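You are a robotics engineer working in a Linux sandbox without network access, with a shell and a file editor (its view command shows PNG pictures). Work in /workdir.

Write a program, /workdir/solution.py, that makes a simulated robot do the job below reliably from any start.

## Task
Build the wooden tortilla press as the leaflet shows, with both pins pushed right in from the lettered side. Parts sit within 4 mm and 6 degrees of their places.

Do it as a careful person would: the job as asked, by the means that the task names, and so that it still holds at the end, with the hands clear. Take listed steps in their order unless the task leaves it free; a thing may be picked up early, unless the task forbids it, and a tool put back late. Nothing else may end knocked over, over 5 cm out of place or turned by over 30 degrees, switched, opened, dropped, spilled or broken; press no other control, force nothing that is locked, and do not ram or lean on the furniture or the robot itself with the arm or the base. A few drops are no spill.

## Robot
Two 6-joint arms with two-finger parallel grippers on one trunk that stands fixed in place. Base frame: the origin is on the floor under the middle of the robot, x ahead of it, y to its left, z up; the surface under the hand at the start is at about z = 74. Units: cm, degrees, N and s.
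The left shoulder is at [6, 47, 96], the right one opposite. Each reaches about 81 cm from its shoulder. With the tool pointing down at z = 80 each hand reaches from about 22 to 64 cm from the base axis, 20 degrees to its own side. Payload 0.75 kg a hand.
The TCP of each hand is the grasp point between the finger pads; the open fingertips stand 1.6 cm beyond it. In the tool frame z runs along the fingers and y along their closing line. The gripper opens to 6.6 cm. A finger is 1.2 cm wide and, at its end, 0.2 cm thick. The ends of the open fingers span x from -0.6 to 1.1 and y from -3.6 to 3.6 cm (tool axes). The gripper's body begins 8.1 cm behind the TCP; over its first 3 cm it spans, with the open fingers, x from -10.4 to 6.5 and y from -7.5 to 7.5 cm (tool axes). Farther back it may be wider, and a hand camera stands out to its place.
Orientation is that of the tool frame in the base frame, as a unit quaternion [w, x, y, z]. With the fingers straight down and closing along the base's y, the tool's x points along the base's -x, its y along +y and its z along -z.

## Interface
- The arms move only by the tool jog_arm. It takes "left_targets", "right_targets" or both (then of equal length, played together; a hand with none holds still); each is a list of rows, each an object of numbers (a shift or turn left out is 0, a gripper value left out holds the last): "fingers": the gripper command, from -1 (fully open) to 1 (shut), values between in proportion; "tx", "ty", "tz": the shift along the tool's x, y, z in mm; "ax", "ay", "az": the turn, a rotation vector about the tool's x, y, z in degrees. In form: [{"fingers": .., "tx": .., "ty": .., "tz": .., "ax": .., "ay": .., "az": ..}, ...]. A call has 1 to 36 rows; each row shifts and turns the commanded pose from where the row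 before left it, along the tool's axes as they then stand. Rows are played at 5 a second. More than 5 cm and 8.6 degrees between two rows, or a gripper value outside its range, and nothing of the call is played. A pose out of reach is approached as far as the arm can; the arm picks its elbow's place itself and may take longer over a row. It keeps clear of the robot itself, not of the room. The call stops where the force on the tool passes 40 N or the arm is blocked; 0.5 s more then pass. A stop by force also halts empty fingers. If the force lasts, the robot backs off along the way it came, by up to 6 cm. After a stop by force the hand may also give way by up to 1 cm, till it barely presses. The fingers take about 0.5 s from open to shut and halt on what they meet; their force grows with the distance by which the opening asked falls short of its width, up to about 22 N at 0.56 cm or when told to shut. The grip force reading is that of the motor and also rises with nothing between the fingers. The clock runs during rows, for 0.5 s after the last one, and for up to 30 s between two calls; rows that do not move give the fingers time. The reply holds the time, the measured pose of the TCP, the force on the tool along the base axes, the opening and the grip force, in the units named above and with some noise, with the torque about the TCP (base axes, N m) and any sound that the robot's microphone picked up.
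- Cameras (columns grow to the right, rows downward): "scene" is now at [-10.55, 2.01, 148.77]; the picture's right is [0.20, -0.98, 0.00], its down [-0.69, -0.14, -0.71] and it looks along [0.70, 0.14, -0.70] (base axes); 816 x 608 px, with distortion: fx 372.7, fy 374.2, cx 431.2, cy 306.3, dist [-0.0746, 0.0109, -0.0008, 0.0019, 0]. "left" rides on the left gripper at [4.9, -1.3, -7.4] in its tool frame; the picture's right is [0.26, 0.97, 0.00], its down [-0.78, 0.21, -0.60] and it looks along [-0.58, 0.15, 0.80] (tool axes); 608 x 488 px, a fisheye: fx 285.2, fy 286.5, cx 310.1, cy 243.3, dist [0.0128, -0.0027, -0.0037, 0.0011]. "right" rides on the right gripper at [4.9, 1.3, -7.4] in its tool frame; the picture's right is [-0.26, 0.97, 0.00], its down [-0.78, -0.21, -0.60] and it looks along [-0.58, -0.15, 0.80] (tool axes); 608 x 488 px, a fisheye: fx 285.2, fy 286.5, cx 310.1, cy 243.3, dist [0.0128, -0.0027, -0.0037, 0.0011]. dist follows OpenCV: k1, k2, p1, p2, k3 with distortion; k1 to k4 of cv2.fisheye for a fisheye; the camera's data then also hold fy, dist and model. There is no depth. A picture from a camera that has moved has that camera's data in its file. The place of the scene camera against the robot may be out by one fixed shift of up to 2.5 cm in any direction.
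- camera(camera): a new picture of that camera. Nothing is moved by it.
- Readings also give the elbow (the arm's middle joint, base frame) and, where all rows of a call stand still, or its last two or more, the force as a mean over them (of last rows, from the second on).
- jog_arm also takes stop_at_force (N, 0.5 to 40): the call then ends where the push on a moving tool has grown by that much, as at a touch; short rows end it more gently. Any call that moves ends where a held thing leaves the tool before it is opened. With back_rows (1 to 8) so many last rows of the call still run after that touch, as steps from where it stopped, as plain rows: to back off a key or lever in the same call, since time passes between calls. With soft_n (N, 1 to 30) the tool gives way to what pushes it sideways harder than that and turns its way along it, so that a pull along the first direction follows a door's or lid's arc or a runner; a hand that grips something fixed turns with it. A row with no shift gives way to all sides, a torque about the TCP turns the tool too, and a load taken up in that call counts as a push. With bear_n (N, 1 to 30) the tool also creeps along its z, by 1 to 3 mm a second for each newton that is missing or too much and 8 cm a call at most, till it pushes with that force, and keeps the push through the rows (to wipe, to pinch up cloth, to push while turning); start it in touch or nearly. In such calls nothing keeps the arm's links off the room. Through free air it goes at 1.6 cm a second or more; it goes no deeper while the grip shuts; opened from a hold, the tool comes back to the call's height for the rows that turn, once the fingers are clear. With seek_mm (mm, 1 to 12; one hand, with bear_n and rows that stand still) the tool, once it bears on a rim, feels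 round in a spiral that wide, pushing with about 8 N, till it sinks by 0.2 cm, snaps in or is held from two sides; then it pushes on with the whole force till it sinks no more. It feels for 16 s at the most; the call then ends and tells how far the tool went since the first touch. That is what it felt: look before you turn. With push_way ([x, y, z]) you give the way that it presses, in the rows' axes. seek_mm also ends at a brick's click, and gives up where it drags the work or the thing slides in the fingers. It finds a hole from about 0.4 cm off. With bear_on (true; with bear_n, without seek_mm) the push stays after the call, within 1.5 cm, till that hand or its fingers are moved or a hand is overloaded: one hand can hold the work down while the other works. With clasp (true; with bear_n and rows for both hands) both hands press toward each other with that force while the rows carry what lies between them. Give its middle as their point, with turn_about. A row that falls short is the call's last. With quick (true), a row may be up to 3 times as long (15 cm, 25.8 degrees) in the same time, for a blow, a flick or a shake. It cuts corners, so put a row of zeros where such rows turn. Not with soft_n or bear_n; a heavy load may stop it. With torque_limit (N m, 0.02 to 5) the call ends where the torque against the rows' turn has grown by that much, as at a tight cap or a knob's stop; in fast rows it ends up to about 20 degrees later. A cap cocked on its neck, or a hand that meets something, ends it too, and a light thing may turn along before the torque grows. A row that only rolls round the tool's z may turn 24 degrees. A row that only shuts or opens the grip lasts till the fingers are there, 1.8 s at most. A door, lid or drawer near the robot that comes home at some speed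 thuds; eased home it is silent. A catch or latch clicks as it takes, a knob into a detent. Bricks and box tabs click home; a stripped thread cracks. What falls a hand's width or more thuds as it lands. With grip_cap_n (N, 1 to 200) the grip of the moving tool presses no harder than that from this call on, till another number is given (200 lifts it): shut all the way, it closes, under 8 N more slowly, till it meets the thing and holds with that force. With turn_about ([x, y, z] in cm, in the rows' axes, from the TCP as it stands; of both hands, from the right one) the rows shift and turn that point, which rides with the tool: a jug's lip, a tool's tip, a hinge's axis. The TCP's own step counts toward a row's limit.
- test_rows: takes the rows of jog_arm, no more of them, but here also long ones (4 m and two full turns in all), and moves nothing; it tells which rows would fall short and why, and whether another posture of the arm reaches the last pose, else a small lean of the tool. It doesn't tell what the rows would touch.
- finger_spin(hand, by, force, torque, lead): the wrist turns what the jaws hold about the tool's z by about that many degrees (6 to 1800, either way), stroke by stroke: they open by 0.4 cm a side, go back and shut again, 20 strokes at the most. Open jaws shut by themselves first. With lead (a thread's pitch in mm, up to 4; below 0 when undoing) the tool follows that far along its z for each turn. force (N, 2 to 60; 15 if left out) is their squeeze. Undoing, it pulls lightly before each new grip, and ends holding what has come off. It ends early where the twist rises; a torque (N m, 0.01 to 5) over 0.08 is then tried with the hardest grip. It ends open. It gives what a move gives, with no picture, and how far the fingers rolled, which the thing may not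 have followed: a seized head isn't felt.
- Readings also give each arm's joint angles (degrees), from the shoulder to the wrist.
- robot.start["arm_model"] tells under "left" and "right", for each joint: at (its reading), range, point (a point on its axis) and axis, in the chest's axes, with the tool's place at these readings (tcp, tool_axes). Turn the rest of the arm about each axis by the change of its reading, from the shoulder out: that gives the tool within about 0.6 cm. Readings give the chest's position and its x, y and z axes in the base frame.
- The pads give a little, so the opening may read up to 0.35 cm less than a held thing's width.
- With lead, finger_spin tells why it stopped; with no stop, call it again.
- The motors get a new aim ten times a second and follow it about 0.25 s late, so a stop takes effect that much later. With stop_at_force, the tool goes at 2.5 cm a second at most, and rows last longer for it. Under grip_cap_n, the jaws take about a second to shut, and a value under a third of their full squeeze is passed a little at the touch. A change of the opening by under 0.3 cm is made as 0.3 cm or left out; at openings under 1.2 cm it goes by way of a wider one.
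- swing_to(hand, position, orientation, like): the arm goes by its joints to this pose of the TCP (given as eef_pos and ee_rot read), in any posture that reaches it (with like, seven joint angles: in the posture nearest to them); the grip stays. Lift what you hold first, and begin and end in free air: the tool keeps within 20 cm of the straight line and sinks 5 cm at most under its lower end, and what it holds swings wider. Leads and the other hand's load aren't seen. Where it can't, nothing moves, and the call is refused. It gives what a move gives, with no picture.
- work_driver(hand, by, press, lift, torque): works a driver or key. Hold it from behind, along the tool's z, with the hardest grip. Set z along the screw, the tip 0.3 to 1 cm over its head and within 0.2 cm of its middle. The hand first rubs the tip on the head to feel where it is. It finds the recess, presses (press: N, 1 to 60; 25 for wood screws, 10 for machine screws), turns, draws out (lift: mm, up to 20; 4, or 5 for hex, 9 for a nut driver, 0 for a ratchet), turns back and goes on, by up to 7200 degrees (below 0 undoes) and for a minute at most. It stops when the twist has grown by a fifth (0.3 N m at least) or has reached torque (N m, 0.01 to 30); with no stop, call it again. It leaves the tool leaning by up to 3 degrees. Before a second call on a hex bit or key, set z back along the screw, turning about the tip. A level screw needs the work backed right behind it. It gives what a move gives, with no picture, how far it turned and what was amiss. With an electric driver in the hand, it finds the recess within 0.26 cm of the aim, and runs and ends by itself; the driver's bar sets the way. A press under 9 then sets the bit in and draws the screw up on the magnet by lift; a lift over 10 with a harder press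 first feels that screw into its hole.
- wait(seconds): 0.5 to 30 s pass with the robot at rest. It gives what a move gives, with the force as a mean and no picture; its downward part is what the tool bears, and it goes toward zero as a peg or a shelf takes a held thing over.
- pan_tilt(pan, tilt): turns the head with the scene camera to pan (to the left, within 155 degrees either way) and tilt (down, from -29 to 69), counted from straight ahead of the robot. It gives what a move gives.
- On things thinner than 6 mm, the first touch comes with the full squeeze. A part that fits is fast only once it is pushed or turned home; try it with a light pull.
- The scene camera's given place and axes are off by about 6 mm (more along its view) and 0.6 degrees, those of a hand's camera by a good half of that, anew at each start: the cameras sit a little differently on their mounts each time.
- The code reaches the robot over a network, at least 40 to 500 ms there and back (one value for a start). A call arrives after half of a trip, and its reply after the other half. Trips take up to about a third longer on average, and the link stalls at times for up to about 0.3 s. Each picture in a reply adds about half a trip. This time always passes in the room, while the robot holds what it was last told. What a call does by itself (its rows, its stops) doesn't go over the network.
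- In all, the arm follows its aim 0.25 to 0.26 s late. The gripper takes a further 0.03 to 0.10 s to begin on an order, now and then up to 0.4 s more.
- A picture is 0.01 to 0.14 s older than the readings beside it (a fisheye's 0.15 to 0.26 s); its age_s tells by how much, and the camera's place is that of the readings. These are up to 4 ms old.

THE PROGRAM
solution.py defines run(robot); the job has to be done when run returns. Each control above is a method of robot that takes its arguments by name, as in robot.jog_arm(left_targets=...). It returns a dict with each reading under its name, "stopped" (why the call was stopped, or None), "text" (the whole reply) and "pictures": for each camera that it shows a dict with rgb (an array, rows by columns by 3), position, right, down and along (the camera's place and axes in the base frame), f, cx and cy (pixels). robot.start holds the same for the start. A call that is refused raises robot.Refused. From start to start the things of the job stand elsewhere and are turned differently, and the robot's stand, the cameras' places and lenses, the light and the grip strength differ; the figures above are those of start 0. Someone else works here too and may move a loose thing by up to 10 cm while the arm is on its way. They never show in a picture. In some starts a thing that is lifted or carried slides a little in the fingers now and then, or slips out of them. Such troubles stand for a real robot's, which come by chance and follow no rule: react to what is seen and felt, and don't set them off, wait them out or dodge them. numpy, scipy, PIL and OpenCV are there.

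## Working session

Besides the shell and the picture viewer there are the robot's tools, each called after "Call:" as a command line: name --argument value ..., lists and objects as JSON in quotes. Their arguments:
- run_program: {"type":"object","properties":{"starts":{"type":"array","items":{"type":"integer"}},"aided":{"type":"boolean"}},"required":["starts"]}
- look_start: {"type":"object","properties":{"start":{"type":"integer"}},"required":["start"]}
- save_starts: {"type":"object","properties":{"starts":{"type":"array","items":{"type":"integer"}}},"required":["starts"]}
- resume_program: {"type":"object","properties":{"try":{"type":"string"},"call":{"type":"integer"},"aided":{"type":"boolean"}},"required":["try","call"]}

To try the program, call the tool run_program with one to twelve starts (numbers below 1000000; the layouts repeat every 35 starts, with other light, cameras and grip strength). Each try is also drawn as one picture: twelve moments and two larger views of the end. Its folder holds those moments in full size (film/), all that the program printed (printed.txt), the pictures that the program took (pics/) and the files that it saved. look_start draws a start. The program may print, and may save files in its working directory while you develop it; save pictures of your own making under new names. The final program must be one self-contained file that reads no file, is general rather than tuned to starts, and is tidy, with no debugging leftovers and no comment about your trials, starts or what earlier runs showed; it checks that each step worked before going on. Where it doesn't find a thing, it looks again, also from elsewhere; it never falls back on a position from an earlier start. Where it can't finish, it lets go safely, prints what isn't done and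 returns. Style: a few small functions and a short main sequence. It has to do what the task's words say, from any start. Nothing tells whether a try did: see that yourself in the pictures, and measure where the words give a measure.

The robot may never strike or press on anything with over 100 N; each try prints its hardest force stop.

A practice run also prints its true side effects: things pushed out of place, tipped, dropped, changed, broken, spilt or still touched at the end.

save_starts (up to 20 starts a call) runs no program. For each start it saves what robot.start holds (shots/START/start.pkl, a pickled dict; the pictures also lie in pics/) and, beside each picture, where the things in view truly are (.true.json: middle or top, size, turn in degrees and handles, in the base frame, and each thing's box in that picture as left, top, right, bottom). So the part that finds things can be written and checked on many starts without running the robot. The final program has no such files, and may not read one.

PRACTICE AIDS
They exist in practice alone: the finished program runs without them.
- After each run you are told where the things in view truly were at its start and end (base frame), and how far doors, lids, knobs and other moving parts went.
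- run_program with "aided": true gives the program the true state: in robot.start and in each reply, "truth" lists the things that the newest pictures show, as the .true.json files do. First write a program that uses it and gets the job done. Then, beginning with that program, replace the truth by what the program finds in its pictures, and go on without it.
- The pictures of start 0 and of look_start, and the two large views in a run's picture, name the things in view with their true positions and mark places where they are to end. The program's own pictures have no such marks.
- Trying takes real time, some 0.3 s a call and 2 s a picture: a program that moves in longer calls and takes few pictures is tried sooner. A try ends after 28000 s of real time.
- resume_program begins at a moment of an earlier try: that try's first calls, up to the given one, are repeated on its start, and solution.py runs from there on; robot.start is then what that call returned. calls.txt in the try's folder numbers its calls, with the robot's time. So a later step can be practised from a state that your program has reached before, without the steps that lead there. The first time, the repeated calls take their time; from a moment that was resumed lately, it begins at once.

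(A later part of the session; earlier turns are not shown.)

```bash
cd /workdir; wc -l src/*.py; cat src/a_geom.py src/b_vision.py
```

```text
  211 src/a_geom.py
  140 src/b_vision.py
  127 src/c_world.py
  202 src/d_arm.py
  117 src/e_survey.py
  288 src/f_plan.py
  424 src/g_job.py
 1509 total
"""Builds the wooden tortilla press: posts, plate, pin, lever, pin.

The parts are found by their colours and outlines, and a Kalman filter keeps their places
together with the errors of the arms and cameras. Units are cm and degrees; a pose is a
4 x 4 matrix, and most functions also take stacks of poses.
"""
import itertools

import cv2
import numpy as np
from numpy.linalg import inv, norm
from scipy.ndimage import grey_erosion
from scipy.spatial.distance import cdist
from scipy.spatial.transform import Rotation

TABLE = 74.0
OPEN = 6.6


class Trouble(Exception):
    """A step did not go as planned."""


# ---------------------------------------------------------------- poses

def unit(v):
    return v / (norm(v, axis=-1, keepdims=True) + 1e-12)


def pose(at=(0, 0, 0), turn=(0, 0, 0)):
    at, turn = np.broadcast_arrays(np.array(at, float), np.array(turn, float))
    T = np.zeros(at.shape[:-1] + (4, 4))
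    turned = Rotation.from_rotvec(turn.reshape(-1, 3).copy(), degrees=True)
    T[..., :3, :3] = turned.as_matrix().reshape(at.shape + (3,))
    T[..., :3, 3], T[..., 3, 3] = at, 1
    return T


def pose6(v):
    return pose(v[..., :3], v[..., 3:])


def six(T):
    """Shift and rotation vector of a pose."""
    turn = Rotation.from_matrix(T[..., :3, :3].reshape(-1, 3, 3)).as_rotvec(degrees=True)
    return np.concatenate([T[..., :3, 3], turn.reshape(T.shape[:-2] + (3,))], -1)


def about(axis, degrees):
    return pose(turn=np.multiply.outer(degrees, np.eye(3)["xyz".index(axis)]))


def on_table(x, y, yaw):
    return pose(np.stack(np.broadcast_arrays(x, y, TABLE), -1)) @ about("z", yaw)


def heading(T):
    return np.degrees(np.arctan2(T[..., 1, 0], T[..., 0, 0]))


def flat(T):
    return on_table(T[0, 3], T[1, 3], heading(T))


def put(T, points):
    return np.asarray(points, float) @ np.swapaxes(T[..., :3, :3], -1, -2) + T[..., None, :3, 3]


def between(A, B):
    """Poses along the straight way from A to B."""
    step = six(inv(A) @ B)
    count = int(max(norm(step[:3]), norm(step[3:]) / 5)) + 1
    return A @ pose6(np.outer(np.arange(1, count + 1) / count, step))


def grid(*axes):
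    return np.stack(np.meshgrid(*axes, indexing="ij"), -1).reshape(-1, len(axes))


# ---------------------------------------------------------------- shapes

def loft(x0, x1, near, far=None):
    """A convex piece between two (y, z) sections."""
    return np.array([[(x0, *p) for p in near], [(x1, *p) for p in (near if far is None else far)]], float)


def box(x0, x1, y0, y1, z0, z1):
    return loft(x0, x1, [(y0, z0), (y1, z0), (y1, z1), (y0, z1)])


def disc(radius, z=0.0, corners=20):
    angle = np.arange(corners) * 2 * np.pi / corners
    return np.c_[radius * np.cos(angle), z + radius * np.sin(angle)]


def lathe(*profile):
    """Round pieces along x, from (x, radius) pairs."""
    return [loft(x0, x1, disc(r0), disc(r1)) for (x0, r0), (x1, r1) in zip(profile, profile[1:])]


def bore(x, z, half_width):
    """The two rims of a pin hole."""
    return [(np.array([(x + a, s * half_width, b) for a, b in disc(0.69, z, 16)]), np.array([0.0, s, 0]))
            for s in (-1, 1)]


class Shape:
    """A solid of convex pieces, with points spread along its edges."""
    SHARP, ROUND, RIM = range(3)

    def __init__(self, tone, pieces, rims=(), bevel=0.0, step=0.35, smooth=False):
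        self.tone, self.bevel, self.smooth = tone, bevel, smooth
        self.pieces = [p.reshape(-1, 3) for p in pieces]
        self.corners = np.vstack(self.pieces)
        self.middle = (self.corners.min(0) + self.corners.max(0)) / 2
        self.planes = np.tile([0, 0, 0, -1.0], (len(pieces), max(p.shape[1] for p in pieces) + 2, 1))
        edges = [(a, b, out, out, self.RIM) for rim, out in rims for a, b in zip(rim, np.roll(rim, -1, 0))]
        for planes, (A, B) in zip(self.planes, pieces):
            n, A2, B2 = len(A), np.roll(A, -1, 0), np.roll(B, -1, 0)
            caps = [np.cross(C[1] - C[0], C[2] - C[0]) for C in (A, B)]
            out, on = unit(np.vstack([np.cross(A2 - A, B - A), *caps])), np.vstack([A, A[0], B[0]])
            out *= np.sign(((on - (A + B).mean(0) / 2) * out).sum(1))[:, None]
            planes[:n + 2] = np.c_[out, -(out * on).sum(1)]
            for i in range(n):
                edges += [(A[i], A2[i], out[i], out[n], self.SHARP), (B[i], B2[i], out[i], out[n + 1], self.SHARP),
                          (A[i], B[i], out[(i - 1) % n], out[i], self.ROUND if n > 8 else self.SHARP)]
        self.spread_points(edges, step)

    def spread_points(self, edges, step):
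        """Samples the edges and drops the seams between pieces."""
        counts = [max(1, round(norm(e[1] - e[0]) / step)) for e in edges]
        a, b, face1, face2, kind = (np.repeat(v, counts, 0) for v in map(np.array, zip(*edges)))
        points = a + (b - a) * np.concatenate([(np.arange(c) + 0.5) / c for c in counts])[:, None]
        along = unit(b - a)
        fill = np.mean([self.inside(points + 0.02 * (np.cos(t) * face1 + np.sin(t) * np.cross(along, face1)))
                        for t in (np.arange(24) + 0.5) * np.pi / 12], 0)
        keep = (kind == self.RIM) | np.where(kind == self.ROUND, fill < 0.55, (abs(fill - 0.5) > 0.1) & (fill < 0.9))
        self.points, self.along, self.face1, self.face2, self.kind, self.hollow = (
            v[keep] for v in (points, along, face1, face2, kind, fill > 0.55))

    def inside(self, points):
        return ((self.planes[..., :3] @ points.T + self.planes[..., 3:]).max(1) < 0).any(0)

    def hides(self, eye, points, shrink=0.02):
        """Which points lie behind the solid, seen from the eye."""
        rate = self.planes[..., :3] @ (points - eye).T
        rate = np.where(abs(rate) < 1e-9, 1e-9, rate)
        t = -(self.planes[..., :3] @ eye + self.planes[..., 3] + shrink)[..., None] / rate
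        return (np.where(rate < 0, t, 0).max(1).clip(0) < np.where(rate > 0, t, 1).min(1).clip(None, 1)).any(0)

    def seen(self, eye):
        """The edge points that the eye sees: places, directions, outward ways, and which are on the contour."""
        ray = unit(eye - self.points)
        lit1, lit2 = (self.face1 * ray).sum(1), (self.face2 * ray).sum(1)
        sharp, contour = self.kind == self.SHARP, (lit1 * lit2 < 0) & ~self.hollow
        ok = np.where(self.kind == self.ROUND, contour, np.maximum(lit1, lit2) > 0.12) | self.hollow & sharp
        ok[ok] = ~self.hides(eye, self.points[ok])
        corner = (self.face1 + self.face2) / (1 + (self.face1 * self.face2).sum(1))[:, None]
        out = unit(np.cross(self.along, ray))
        out *= np.where((corner * out).sum(1) < 0, -1, 1)[:, None]
        if self.smooth:
            ok[ok] = ~self.hides(eye, eye + 3 * (self.points + 0.04 * out - eye)[ok], 0)
        rounding = (np.where(contour[:, None], out, unit(corner)) - corner) * (sharp & ~self.hollow)[:, None]
        return (self.points + self.bevel * rounding)[ok], self.along[ok], out[ok], contour[ok]


def base_shape():
    pieces = [box(-12, 12, -8.5, 8.5, 0, 1.2), box(-8.2, 8.2, -8.5, 8.5, 1.2, 2.8)]
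    for x0, x1 in (-12, -8.2), (8.2, 12):
        pieces.append(loft(x0, x1, [(-1.45, 1.2), (1.45, 1.2), (1.95, 2.8), (-1.95, 2.8)]))
        pieces += [loft(x0, x1, [(s * 4.85, 1.2), (s * 8.5, 1.2), (s * 8.5, 2.8), (s * 4.35, 2.8)]) for s in (-1, 1)]
    return Shape("dark", pieces)


def post_shape(height):
    foot = loft(-1.6, 1.6, [(-1.6, 0), (1.6, 0), (1.1, 1.6), (-1.1, 1.6)])
    return Shape("light", [foot, box(-1.6, 1.6, -1.1, 1.1, 1.6, height)], bore(0, height - 2, 1.1), 0.04, 0.25)


def finger_shape(opening, sections):
    """Both fingers in the tool frame, from sections (z, x from, x to, thickness)."""
    pieces = []
    for s in -1, 1:
        rings = [[(x, s * (opening / 2 + y), z) for x, y in ((x0, 0), (x1, 0), (x1, thick), (x0, thick))]
                 for z, x0, x1, thick in sections]
        pieces += [np.array(pair) for pair in zip(rings, rings[1:])]
    return Shape("black", pieces, step=0.25)


FINGER = [(1.58, -0.11, 0.89, 0.09), (-2, -0.73, 1.83, 0.92), (-4, -1.2, 2.6, 3.6), (-8, -2, 2.6, 3.6)]
GRIPPER = Shape("black", [box(-4, 6.5, -7.5, 7.5, -12, -7), box(-4, 4, -4, 4, -24, -12)], step=9)
SHAPES = {
    "base": base_shape(),
    "short post": post_shape(7.3),
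    "tall post": post_shape(10.1),
    "plate": Shape("dark", [box(-8, 8, -8, 8, 0, 2.2), box(-11.4, 6, -1.95, 1.95, 2.2, 5.2)],
                   bore(-9.8, 3.7, 1.95), 0.12),
    "lever": Shape("light", [box(-5.8, 12.95, -1.95, 1.95, 0, 2.6), loft(-12.95, -5.8, disc(1.14, 1.3))],
                   bore(11.35, 1.3, 1.95), 0.03),
    "pin": Shape("dark", lathe((-2.3, 0.85), (-2.05, 1.1), (-0.3, 1.1), (0, 0.8))
                 + lathe((0, 0.6), (8.3, 0.6), (9, 0.28)), step=0.25, smooth=True),
    "pin rest": Shape("light", [box(-5.5, 5.5, -3, 3, 0, 1.6)]),
    "leaflet": Shape("grey", [np.array([[(x, y, z) for x, z in ((0, 0), (0.3, 0), (13.7, 26.5), (13.4, 26.5))]
                                         for y in (-21, 21)], float)], step=1),
}
RESTS = {kind: [np.eye(4)] for kind in SHAPES} | {
    "lever": [np.eye(4), pose((0, 1.3, 1.95), (90, 0, 0))],
    "pin": [pose((0, 0, 2.2)), pose((0, 0, 1.1), (0, 3.4, 0))],
    **{kind: [np.eye(4), pose((0, 0, 1.6), (0, 90, 0)), pose((0, 0, 1.6), (90 + tilt, 0, 0))]
       for kind, tilt in (("short post", 3.9), ("tall post", 2.8))}}
MASS = {"plate": 0.46, "lever": 0.14, "tall post": 0.045, "short post": 0.035, "pin": 0.015}


# ---------------------------------------------------------------- pictures

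def sample(image, pixels):
    count = pixels.size // 2
    rows = np.resize(pixels.astype(np.float32), (count // 512 + 1, 512, 2))
    values = cv2.remap(image, rows, None, cv2.INTER_LINEAR, borderMode=cv2.BORDER_REPLICATE)
    return values.reshape(-1, *image.shape[2:])[:count].reshape(pixels.shape[:-1] + image.shape[2:])


def step_up(x):
    return 0.5 + 0.5 * np.tanh(x)


class Picture:
    """A picture with its lens, and maps of the tones that the things have against the table's colour."""

    def __init__(self, data, table_colour=None):
        self.data, self.size = data, np.array(data["rgb"].shape[1::-1])
        self.pose = pose(data["position"])
        self.pose[:3, :3] = Rotation.from_matrix(np.c_[data["right"], data["down"], data["along"]]).as_matrix()
        rgb = cv2.GaussianBlur(data["rgb"].astype(np.float32), (0, 0), 0.6)
        self.colours = rgb @ np.float32([[1 / 3, 2, 0], [1 / 3, -2, 2], [1 / 3, 0, -2]])
        logs = np.log(cv2.GaussianBlur(rgb, (0, 0), 0.6) + 4) @ np.float32([[1, 0, 0], [-1, 1, 1], [0, -1, 0]])
        self.table_colour = self.find_table_colour(logs) if table_colour is None else table_colour
        red, yellow, bright = np.moveaxis(logs - self.table_colour, -1, 0)
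        wood, dark = step_up((red + yellow - 0.24) / 0.08), step_up((red - yellow - 0.06) / 0.06)
        grey = (1 - wood) * step_up((red + yellow + 0.3) / 0.04) * step_up((bright + 0.9) / 0.1)
        paper, black = step_up((-red - yellow - 0.08) / 0.03), step_up((-bright - 1.1) / 0.2)
        self.tones = {"dark": wood * np.maximum(dark, black), "light": wood * (1 - dark),
                      "grey": grey * (0.7 + 0.3 * paper), "black": (1 - wood) * black}

    def find_table_colour(self, logs):
        points = put(inv(self.pose), grid(np.arange(36, 64), np.arange(-35, 45), [TABLE]))
        values = sample(logs, self.pixels(points[self.shows(points)]))
        return np.median(values[values[:, 2] > np.percentile(values[:, 2], 65)], 0)

    def pixels(self, points):
        """Where points (camera frame) lie in the picture."""
        k, (x, y, z) = self.data["dist"], np.moveaxis(points, -1, 0)
        if self.data["model"] == "fisheye":
            r = np.hypot(x, y) + 1e-9
            angle = np.arctan2(r, z)
            scale = angle * np.polyval([*k[3::-1], 1], angle ** 2) / r
            u, v = x * scale, y * scale
        else:
            x, y = x / z, y / z
            r2 = x * x + y * y
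            scale = np.polyval([k[4], k[1], k[0], 1], r2) + 2 * (k[2] * y + k[3] * x)
            u, v = x * scale + k[3] * r2, y * scale + k[2] * r2
        return np.stack([u * self.data["f"] + self.data["cx"], v * self.data["fy"] + self.data["cy"]], -1)

    def shows(self, points, others=()):
        """Which points are in the picture and not behind the other (shape, pose) pairs."""
        pixels = self.pixels(points)
        ok = ((pixels > 4) & (pixels < self.size - 5)).all(-1) & (points[..., 2] > 0.5 * norm(points, axis=-1))
        for shape, T in others:
            ok[ok] = ~shape.hides(inv(T)[:3, 3], put(inv(T), points[ok]), -0.1)
        return ok

    def outline(self, shape, T, others):
        """The visible edge points of a shape at T: pixels, normals, and pixels moved per cm and degree."""
        points, along, _, contour = shape.seen(inv(T)[:3, 3])
        ok = self.shows(put(T, points), others)
        if shape.tone == "black":
            ok &= contour & (points[:, 2] > FINGER[1][0] + 0.05)
        points, along = points[ok], along[ok]
        pixels = self.pixels(put(T, points))
        rates = np.stack([self.pixels(put(T, points + 1e-3 * e)) - pixels for e in np.eye(3)], -1) / 1e-3
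        normals = unit(np.einsum("nij,nj->ni", rates, along))[:, ::-1] * (1, -1)
        shift = np.einsum("ni,nij->nj", normals, rates)
        return pixels, normals, np.c_[shift, np.radians(np.cross(points, shift))]

    def edges_near(self, pixels, normals, reach):
        """Offsets and strengths of the colour steps along each normal."""
        steps = np.arange(-reach - 1, reach + 1.01, 0.5)
        line, side = pixels[:, None] + steps[:, None] * normals[:, None], normals[:, None, ::-1] * (1.2, -1.2)
        colours = sum(sample(self.colours, line + s * side) for s in (-1, 0, 1)) / 3
        slope = norm(colours[:, 2:] - colours[:, :-2], axis=2)
        a, b, c = slope[:, :-2], slope[:, 1:-1], slope[:, 2:]
        strength = np.clip(b / (0.15 * colours[:, 2:-2, 0] + 4) - 0.15, 0, 1) ** 1.5
        return steps[2:-2] + 0.25 * np.clip((a - c) / (a - 2 * b + c - 1e-6), -1, 1), strength * (b > a) * (b >= c)

    def blank(self, shape, T):
        """Takes a thing that is known off the map of its tone."""
        for piece in shape.pieces:
            corners = cv2.convexHull(np.int32(self.pixels(put(T, piece)).round()))
            cv2.fillConvexPoly(self.tones[shape.tone], corners, 0)

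    def contrast(self, shape, poses, others=(), band=4.0):
        """For poses near the first one: how well the shape's tone ends at its contour (1 at best)."""
        eye = inv(poses[0])[:3, 3]
        points, _, out, contour = shape.seen(eye)
        out = out * band / self.data["f"] * norm(points - eye, axis=1)[:, None]
        ok = contour & self.shows(put(poses[0], points), others)
        ok[ok] = ~shape.hides(eye, (eye + 3 * (points + out - eye))[ok])
        ok = np.flatnonzero(ok)[::ok.sum() // 70 + 1]
        if len(ok) < 6:
            return np.zeros(len(poses))
        inner, outer = (sample(self.tones[shape.tone], self.pixels(put(poses, (points + s * out)[ok])))
                        for s in (-1, 1))
        return (inner - outer).mean(1)


def snap(picture, shape, T, prior, others, error, spreads):
    """Draws a shape's edges onto the picture's. Gives the score, the error of T and its covariance."""
    weight = inv(prior)
    for spread in spreads:
        pixels, normals, rates = picture.outline(shape, T @ pose6(error), others)
        if len(pixels) < 15:
            return 0.0, error, prior
        offsets, strengths = picture.edges_near(pixels, normals, int(2.5 * spread + 1))
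        step = np.zeros(6)
        for _ in range(5):
            misses = offsets - (rates @ step)[:, None]
            shares = strengths * np.exp(-0.5 * (misses / spread) ** 2)
            shares /= shares.sum(1, keepdims=True) + 0.05
            information = rates.T @ (rates * shares.sum(1)[:, None]) / (2 * spread ** 2) + weight
            pull = rates.T @ (shares * misses).sum(1) / (2 * spread ** 2) - weight @ (error + step)
            step += np.linalg.solve(information, pull)
        error = six(pose6(error) @ pose6(step))
    return shares.sum(1).mean() - 0.002 * error @ weight @ error, error, inv(information)


def fit(picture, shape, T, prior, others=(), wide=True):
    """The best match of a shape that is expected at T (camera frame) with this covariance."""
    rates = picture.outline(shape, T, others)[2]
    doubt = np.sqrt(np.einsum("ni,ij,nj->", rates, prior, rates) / max(len(rates), 1))
    seeds = np.zeros((1, 6))
    if wide and doubt > 3.5:
        random, root = np.random.default_rng(0), np.linalg.cholesky(prior).T
        for scale, band, keep in (1.2, 6, 40), (0.3, 4, 20), (0.1, 3, 4):
            draws = seeds[random.integers(len(seeds), size=1500)] + scale * random.normal(size=(1500, 6)) @ root
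            scores = picture.contrast(shape, T @ pose6(np.vstack([np.zeros(6), draws])), others, band)[1:]
            seeds = draws[np.argsort(0.003 * ((draws @ inv(root)) ** 2).sum(1) - scores)[:keep]]
        seeds = np.vstack([np.zeros(6), seeds])
    tries = [snap(picture, shape, T, prior, others, seed, spreads) for i, seed in enumerate(seeds)
             for spreads in ((2.5, 1.5, 1), (6, 4, 2.5, 1.5, 1))[:2 if i < 2 else 1]]
    return snap(picture, shape, T, prior, others, max(tries, key=lambda t: t[0])[1], (1, 0.8))
```

```bash
cd /workdir; cat src/c_world.py src/d_arm.py
```

```text
# ---------------------------------------------------------------- what is where

class Belief:
    """A Kalman filter over small errors, six numbers to a block."""

    def __init__(self):
        self.x, self.P = np.zeros(0), np.zeros((0, 0))

    def block(self, sigma):
        self.x, self.P = np.pad(self.x, (0, 6)), np.pad(self.P, (0, 6))
        block = slice(len(self.x) - 6, len(self.x))
        self.loosen(block, sigma)
        return block

    def loosen(self, block, sigma):
        self.P[block, block] += np.diag(np.square(sigma))

    def fade(self, block, sigma, keep=0.0):
        """Forgets all but a share of what is known about a block."""
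        self.x[block] *= keep
        self.P[block] *= keep
        self.P[:, block] *= keep
        self.loosen(block, np.multiply(sigma, np.sqrt(1 - keep ** 2)))

    def expect(self, pose_of):
        """A pose that depends on the state, its Jacobian and its covariance."""
        T = pose_of(self.x)
        J = six(inv(T) @ pose_of(self.x + 1e-3 * np.eye(len(self.x)))).T / 1e-3
        return T, J, J @ self.P @ J.T + np.diag(np.square([0.02] * 3 + [0.1] * 3))

    def learn(self, J, prior, error, covariance):
        gain = self.P @ J.T @ inv(prior)
        self.x += gain @ error
        self.P += gain @ (covariance - prior) @ gain.T


def lying(shift, turn):
    """The doubt about a thing that rests on a level surface."""
    return np.array([shift, shift, 0.03, 0.15, 0.15, turn])


class Thing:
    """A thing that is on the table, on another thing or in a hand."""

    def __init__(self, belief, kind):
        self.belief, self.kind, self.shape = belief, kind, SHAPES[kind]
        self.block = belief.block(np.zeros(6))
        self.carrier = self.anchor = self.pivot = None
        self.lost = True

    def settle(self, T, sigma, carrier=None, pivot=None):
        """Takes the thing to be at T; its doubt is about the pivot, in the carrier's axes."""
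        self.carrier, self.anchor = carrier, T if carrier is None else inv(carrier.pose()) @ T
        self.pivot = pose(self.anchor[:3, 3] if pivot is None else pivot)
        self.belief.fade(self.block, sigma)
        self.lost = False

    def loosen(self, sigma):
        self.belief.loosen(self.block, sigma)

    def pose(self, x=None):
        x = self.belief.x if x is None else x
        T = self.pivot @ pose6(x[..., self.block]) @ inv(self.pivot) @ self.anchor
        return T if self.carrier is None else self.carrier.pose(x) @ T

    def pieces(self):
        """The room that the thing takes up, as convex pieces."""
        steps = [box(0.5 * z - 0.5, 20, -21, 21, 0, z).reshape(-1, 3) for z in np.arange(1.5, 28, 1.5)]
        T = self.pose()
        return [put(T, piece) for piece in (steps if self.kind == "leaflet" else self.shape.pieces)]


class View:
    """A picture in which things can be measured; eye_of gives the camera's pose for a state."""

    def __init__(self, world, picture, eye_of, screens=()):
        self.world, self.picture, self.eye_of, self.screens = world, picture, eye_of, list(screens)
        dbg.view(self)  #D

    def eye(self):
        return self.eye_of(self.world.belief.x)

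    def others(self, *without):
        to_eye = inv(self.eye())
        return self.screens + [(t.shape, to_eye @ t.pose()) for t in self.world.known() if t not in without]

    def share_seen(self, thing):
        T = inv(self.eye()) @ thing.pose()
        return self.picture.shows(put(T, thing.shape.seen(inv(T)[:3, 3])[0]), self.others(thing)).mean()

    def measure(self, thing, doubt=np.zeros(6), enough=0.7, wide=True):
        """Fits a thing near where it is expected, allowing for some more doubt; learns from a good fit."""
        belief, before = self.world.belief, self.world.belief.P.copy()
        thing.loosen(doubt)
        T, J, prior = belief.expect(lambda x: inv(self.eye_of(x)) @ thing.pose(x))
        score, error, covariance = fit(self.picture, thing.shape, T, prior, self.others(thing), wide)
        dbg.fitted(self, thing, T, error, covariance, score, enough)  #D
        if score < enough:
            belief.P = before
            return False
        belief.learn(J, prior, error, covariance)
        return True


class Relief:
    """A height map of convex pieces on the table, widened by a margin."""
    CELL, CORNER, CELLS = 0.25, np.array([0, -90]), (440, 720)
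    PLATFORM = box(0, 18.5, -89, 89, 0, 83).reshape(-1, 3)

    def __init__(self, pieces, margin):
        self.map = np.full(self.CELLS, TABLE, np.float32)
        for piece in sorted([self.PLATFORM, *pieces], key=lambda p: p[:, 2].max()):
            hull = cv2.convexHull(np.int32((piece[:, :2] - self.CORNER) / self.CELL)[:, ::-1].copy())
            cv2.fillConvexPoly(self.map, hull, piece[:, 2].max() + margin / 2)
        size = 2 * round(margin / self.CELL) + 1
        self.map = cv2.dilate(self.map, cv2.getStructuringElement(cv2.MORPH_ELLIPSE, (size, size)))

    def height(self, points):
        cells = np.clip(np.int32((points[..., :2] - self.CORNER) / self.CELL), 0, np.subtract(self.CELLS, 1))
        return self.map[cells[..., 0], cells[..., 1]]

    def gap(self, poses, points):
        """How far the lowest of the points stays above the map, for each pose."""
        points = put(poses, points)
        return (points[..., 2] - self.height(points)).min(-1)


# ---------------------------------------------------------------- arms

UPPER, FORE, HAND, BEND = 30.6, 30.0, 20.0, 11.23
LIMITS = np.array([[-170, -80, 12, -170, 5, -173], [170, 81, 160, 170, 124, 173]])
DOWN = about("y", 180)


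def forward(side, q):
    """The tool's pose for waist, shoulder, elbow, roll, pitch and spin."""
    T = pose((6, 47 * side, 96))
    for length, axis, angle in zip((0, 0, UPPER, FORE, 0, HAND), "zyyzyz", np.moveaxis(q, -1, 0)):
        T = T @ pose((0, 0, length)) @ about(axis, angle)
    return T


def backward(side, T):
    """The joints for a tool pose; the elbow is straight where the pose is out of reach."""
    x, y, z = np.moveaxis(T[..., :3, 3] - HAND * T[..., :3, 2] - (6, 47 * side, 96), -1, 0)
    elbow = np.arccos(np.clip((x * x + y * y + z * z - UPPER ** 2 - FORE ** 2) / (2 * UPPER * FORE), -1, 1))
    shoulder = np.arctan2(np.hypot(x, y), z) - np.arctan2(FORE * np.sin(elbow), UPPER + FORE * np.cos(elbow))
    waist, shoulder, elbow = np.degrees([np.arctan2(y, x), shoulder, elbow])
    R = about("y", -shoulder - elbow) @ about("z", -waist) @ T
    wrist = [np.arctan2(R[..., 1, 2], R[..., 0, 2]), np.arccos(R[..., 2, 2].clip(-1, 1)),
             np.arctan2(R[..., 2, 1], -R[..., 2, 0])]
    return np.stack([waist, shoulder, elbow, *np.degrees(wrist)], -1)


def radii(q):
    """How far out the elbow, the wrist and the tool are."""
    _, shoulder, elbow, roll, pitch, _ = np.radians(np.moveaxis(q, -1, 0))
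    hand = np.sin(shoulder + elbow) * np.cos(pitch) + np.cos(shoulder + elbow) * np.sin(pitch) * np.cos(roll)
    return np.cumsum([UPPER * np.sin(shoulder), FORE * np.sin(shoulder + elbow), HAND * hand], 0)


def strain(q, mass=0.0):
    """A cost that grows toward the limits of the joints and of the shoulder's strength, and is infinite beyond."""
    elbow, wrist, tool = radii(q)
    moment = 0.9 * (elbow + wrist) + (0.4 + mass) * tool
    room = np.stack([q[..., 2] - 14, 150 - q[..., 2], 80 - q[..., 1], 110 - abs(q[..., 3]),
                     q[..., 4] - 12, 118 - q[..., 4], 168 - abs(q[..., 5]), 1.3 * (122 - moment)], -1)
    return np.where(room.min(-1) > 0, (np.clip(1 - room / 22, 0, 1) ** 2).sum(-1), np.inf)


def hand_points(opening):
    """Points on the outside of the gripper, in the tool frame."""
    fingers = [(x, s * (opening / 2 + y), z) for s in (-1, 1) for z in np.linspace(1.6, -8, 9)
               for x in (0.17 * z - 0.4, 0.4, 1.3 - 0.25 * max(z, -5)) for y in (0, min(1.1 - 0.55 * z, 3.8))]
    body = grid(np.linspace(-10.4, 6.5, 9), np.linspace(-7.5, 7.5, 8), [-8.1])
    back = grid([-10.4, -2, 6.5], [-7.5, -2.5, 2.5, 7.5], [-11.1, -14])
    return np.vstack([fingers, body, back])


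class Arm:
    """One arm with its camera. Poses are the true ones, as far as the filter knows them."""
    SLACK = np.array([0.15, 0.15, 0.15, 0.45, 0.45, 0.45])

    def __init__(self, world, name):
        self.world, self.robot, self.belief, self.name = world, world.robot, world.belief, name
        self.side = 1 if name == "left" else -1
        self.offsets = self.belief.block([1, 0.8, 0.85, 2.4, 1.7, 2.2])
        self.slack = self.belief.block(self.SLACK)
        self.drift, self.bias, self.load = np.zeros(6), np.zeros((2, 6)), None
        self.mass, self.origin = 0.0, None
        self.read(self.robot.start)
        self.aim, self.unsure = self.q - self.lag(self.q), True
        self.find_mount(Picture(self.robot.start["pictures"][name]))

    def read(self, reply):
        q = np.array(reply[self.name + "_joint angles"])[[0, 1, 3, 4, 5, 6]]
        q = q * [-self.side, 1, 1, -self.side, 1, -self.side] + [0, BEND, -BEND, 0, 0, 0]
        places = forward(self.side, q + np.vstack([np.zeros(6), 0.1 * np.eye(6)]))[:, :3, 3]
        J = (places[1:] - places[0]).T / 0.1
        self.q = q + J.T @ np.linalg.solve(J @ J.T + 0.2 * np.eye(3), reply[self.name + "_eef_pos"] - places[0])
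        self.opening = reply[self.name + "_gripper_width"]

    def find_mount(self, picture):
        """Finds the camera's place on the gripper from the fingertips in a picture."""
        self.table_colour = picture.table_colour
        T = inv(picture.pose) @ forward(self.side, self.q)
        prior = np.diag(np.square([0.3, 0.3, 0.4, 0.05, 0.05, 0.05]))
        score, error, _ = fit(picture, finger_shape(self.opening, FINGER[:2]), T, prior)
        dbg.log(self.name, "mount", score, error)  #D
        self.mount = inv(T @ pose(error[:3] * (score > 0.7)))

    def pose(self, x=None):
        x = self.belief.x if x is None else x
        return forward(self.side, self.q + x[..., self.offsets]) @ pose6(x[..., self.slack])

    def joints(self, T):
        """The readings at which the tool is at T."""
        return backward(self.side, T @ inv(pose6(self.belief.x[self.slack]))) - self.belief.x[self.offsets]

    def other(self):
        return self.world.arms[self.side > 0]

    def solids(self, T):
        """What the hand hides things with, at the tool pose T."""
        return [(finger_shape(min(self.opening + 0.55, OPEN), FINGER), T), (GRIPPER, T)]

    def look(self):
        picture = Picture(dbg.truth(self.robot.camera(camera=self.name))["pictures"][self.name], self.table_colour)
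        other = self.other().solids(inv(self.pose() @ self.mount) @ self.other().pose())
        return View(self.world, picture, lambda x: self.pose(x) @ self.mount, self.solids(inv(self.mount))[:1] + other)

    def lag(self, q):
        """Reading less command of each joint: friction and sag, for the way in which it last went."""
        upper, fore = np.sin(np.radians([q[1], q[1] + q[2]]))
        rising = [-0.12, -0.1 + 0.36 * upper + 0.22 * fore, 0.15, -0.15, -0.17, -0.1] + self.bias[1]
        falling = [0.13, 0.22 + 1.44 * upper + 0.96 * fore, 0.68, 0.12, 0.27, 0.1] + self.bias[0]
        elbow, _, tool = radii(q)
        sag = self.mass * np.array([0, 0.045 * tool, 0.05 * (tool - elbow), 0, 0, 0])
        return falling + (rising - falling) * (self.drift + 1) / 2 + sag

    def play(self, rows):
        for start in range(0, len(rows), 36):
            reply = self.robot.jog_arm(**{self.name + "_targets": rows[start:start + 36]})
            before = self.q
            self.read(reply)
            self.belief.fade(self.slack, self.SLACK, 0.93 * np.exp(-abs(self.q - before).max() / 25))
            dbg.moved(self, reply)  #D
            if reply["stopped"]:
                self.aim, self.unsure = self.q, True
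                raise Trouble(f"the {self.name} arm was stopped: {reply['stopped']}")

    def follow(self, way, speed, free=True):
        """Goes through these joint readings, at most speed cm a row, and makes up for the joints' lag."""
        way = np.vstack([self.q, way.clip(*LIMITS)])
        tools = forward(self.side, way)
        steps = six(inv(tools[:-1]) @ tools[1:])
        lengths = np.maximum(norm(steps[:, :3], axis=1), abs(np.diff(way, axis=0)).max(1) / 2) + 1e-6
        marks = np.r_[0, np.cumsum(lengths)]
        ramp = np.arange(1, int(marks[-1] / speed + 0.7 * min(marks[-1], 4)) + 2)
        pace = np.cumsum(np.minimum(np.minimum(ramp, ramp[::-1]), 3))
        rows, last = [], self.q
        for q in np.array([np.interp(pace / pace[-1] * marks[-1], marks, joint) for joint in way.T]).T:
            self.drift = np.clip(self.drift + (q - last) / 0.08, -1, 1)
            last, before, self.aim = q, forward(self.side, self.aim), q - self.lag(q)
            step = six(inv(before) @ forward(self.side, self.aim))
            parts = int(max(norm(step[:3]) / 4.8, norm(step[3:]) / 8.3)) + 1
            stops = before @ pose6(np.outer(np.arange(parts + 1) / parts, step))
            rows += [dict(zip(("tx", "ty", "tz", "ax", "ay", "az"), map(float, row * (10, 10, 10, 1, 1, 1))))
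                     for row in six(inv(stops[:-1]) @ stops[1:])]
        self.play(rows + [{"tx": 0.0}])
        dbg.followed(self, last, free)  #D
        if abs(self.q - last).max() > 6:
            self.unsure = True
            raise Trouble(f"the {self.name} arm did not get there")
        if free:
            self.bias += np.array([self.drift == -1, self.drift == 1]) * 0.4 * np.clip(self.q - last, -1, 1)

    def slide(self, T, speed=1.0, free=True):
        """A straight move."""
        self.follow(self.joints(between(self.pose(), T)), speed, free)

    def reach(self, T, within=0.12, point=(0, 0, 0), tries=5):
        """A straight move, repeated till a point of the tool is this near its place."""
        for _ in range(tries):
            self.slide(T)
            miss = norm(put(T, [point]) - put(self.pose(), [point]))
            dbg.log("    reach", miss)  #D
            if miss < within:
                return

    def hull(self):
        """Points on the gripper and on what it holds."""
        points = hand_points(self.opening)
        if self.load is None:
            return points
        shape = self.load.shape
        return np.vstack([points, put(inv(self.pose()) @ self.load.pose(), [*shape.points[::6], *shape.corners])])

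    def travel(self, T):
        """Goes up, over whatever stands in the way, and down to T."""
        here, hull, relief = self.pose(), self.hull(), self.world.relief(1.5, self.load)
        for level in np.arange(min(here[2, 3], T[2, 3]), 120, 1.5):
            up, down = (self.joints(between(P, pose((0, 0, max(level - P[2, 3], 0))) @ P)) for P in (here, T))
            across = np.linspace(up[-1], down[-1], 40).clip(*LIMITS)
            if relief.gap(forward(self.side, across + self.belief.x[self.offsets]), hull).min() > 1:
                break
        self.follow(np.vstack([up, across, down[::-1], self.joints(T)]), 3.5 if self.load is None else 2.5)

    def grip(self, opening):
        self.play([{"fingers": float(np.clip(1 - 2 * opening / OPEN, -1, 1))}, {"tx": 0.0}])

    def holds(self):
        """Whether the load is still between the fingers."""
        if self.load:
            self.grip(0)
        return self.load is not None and self.opening > 1.5

    def park(self):
        """Goes out of the way; a swing there also makes the commanded pose known."""
        T = pose((30, 55 * self.side, 105)) @ DOWN
        if norm(self.pose()[:3, 3] - T[:3, 3]) > 4:
            self.travel(T)
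        if self.unsure:
            aim = forward(self.side, self.aim)
            turn = np.roll(Rotation.from_matrix(aim[:3, :3]).as_quat(), 1)
            self.read(self.robot.swing_to(hand=self.name, position=aim[:3, 3].tolist(), orientation=turn.tolist()))
            self.bias[:], self.unsure = 0, False
```

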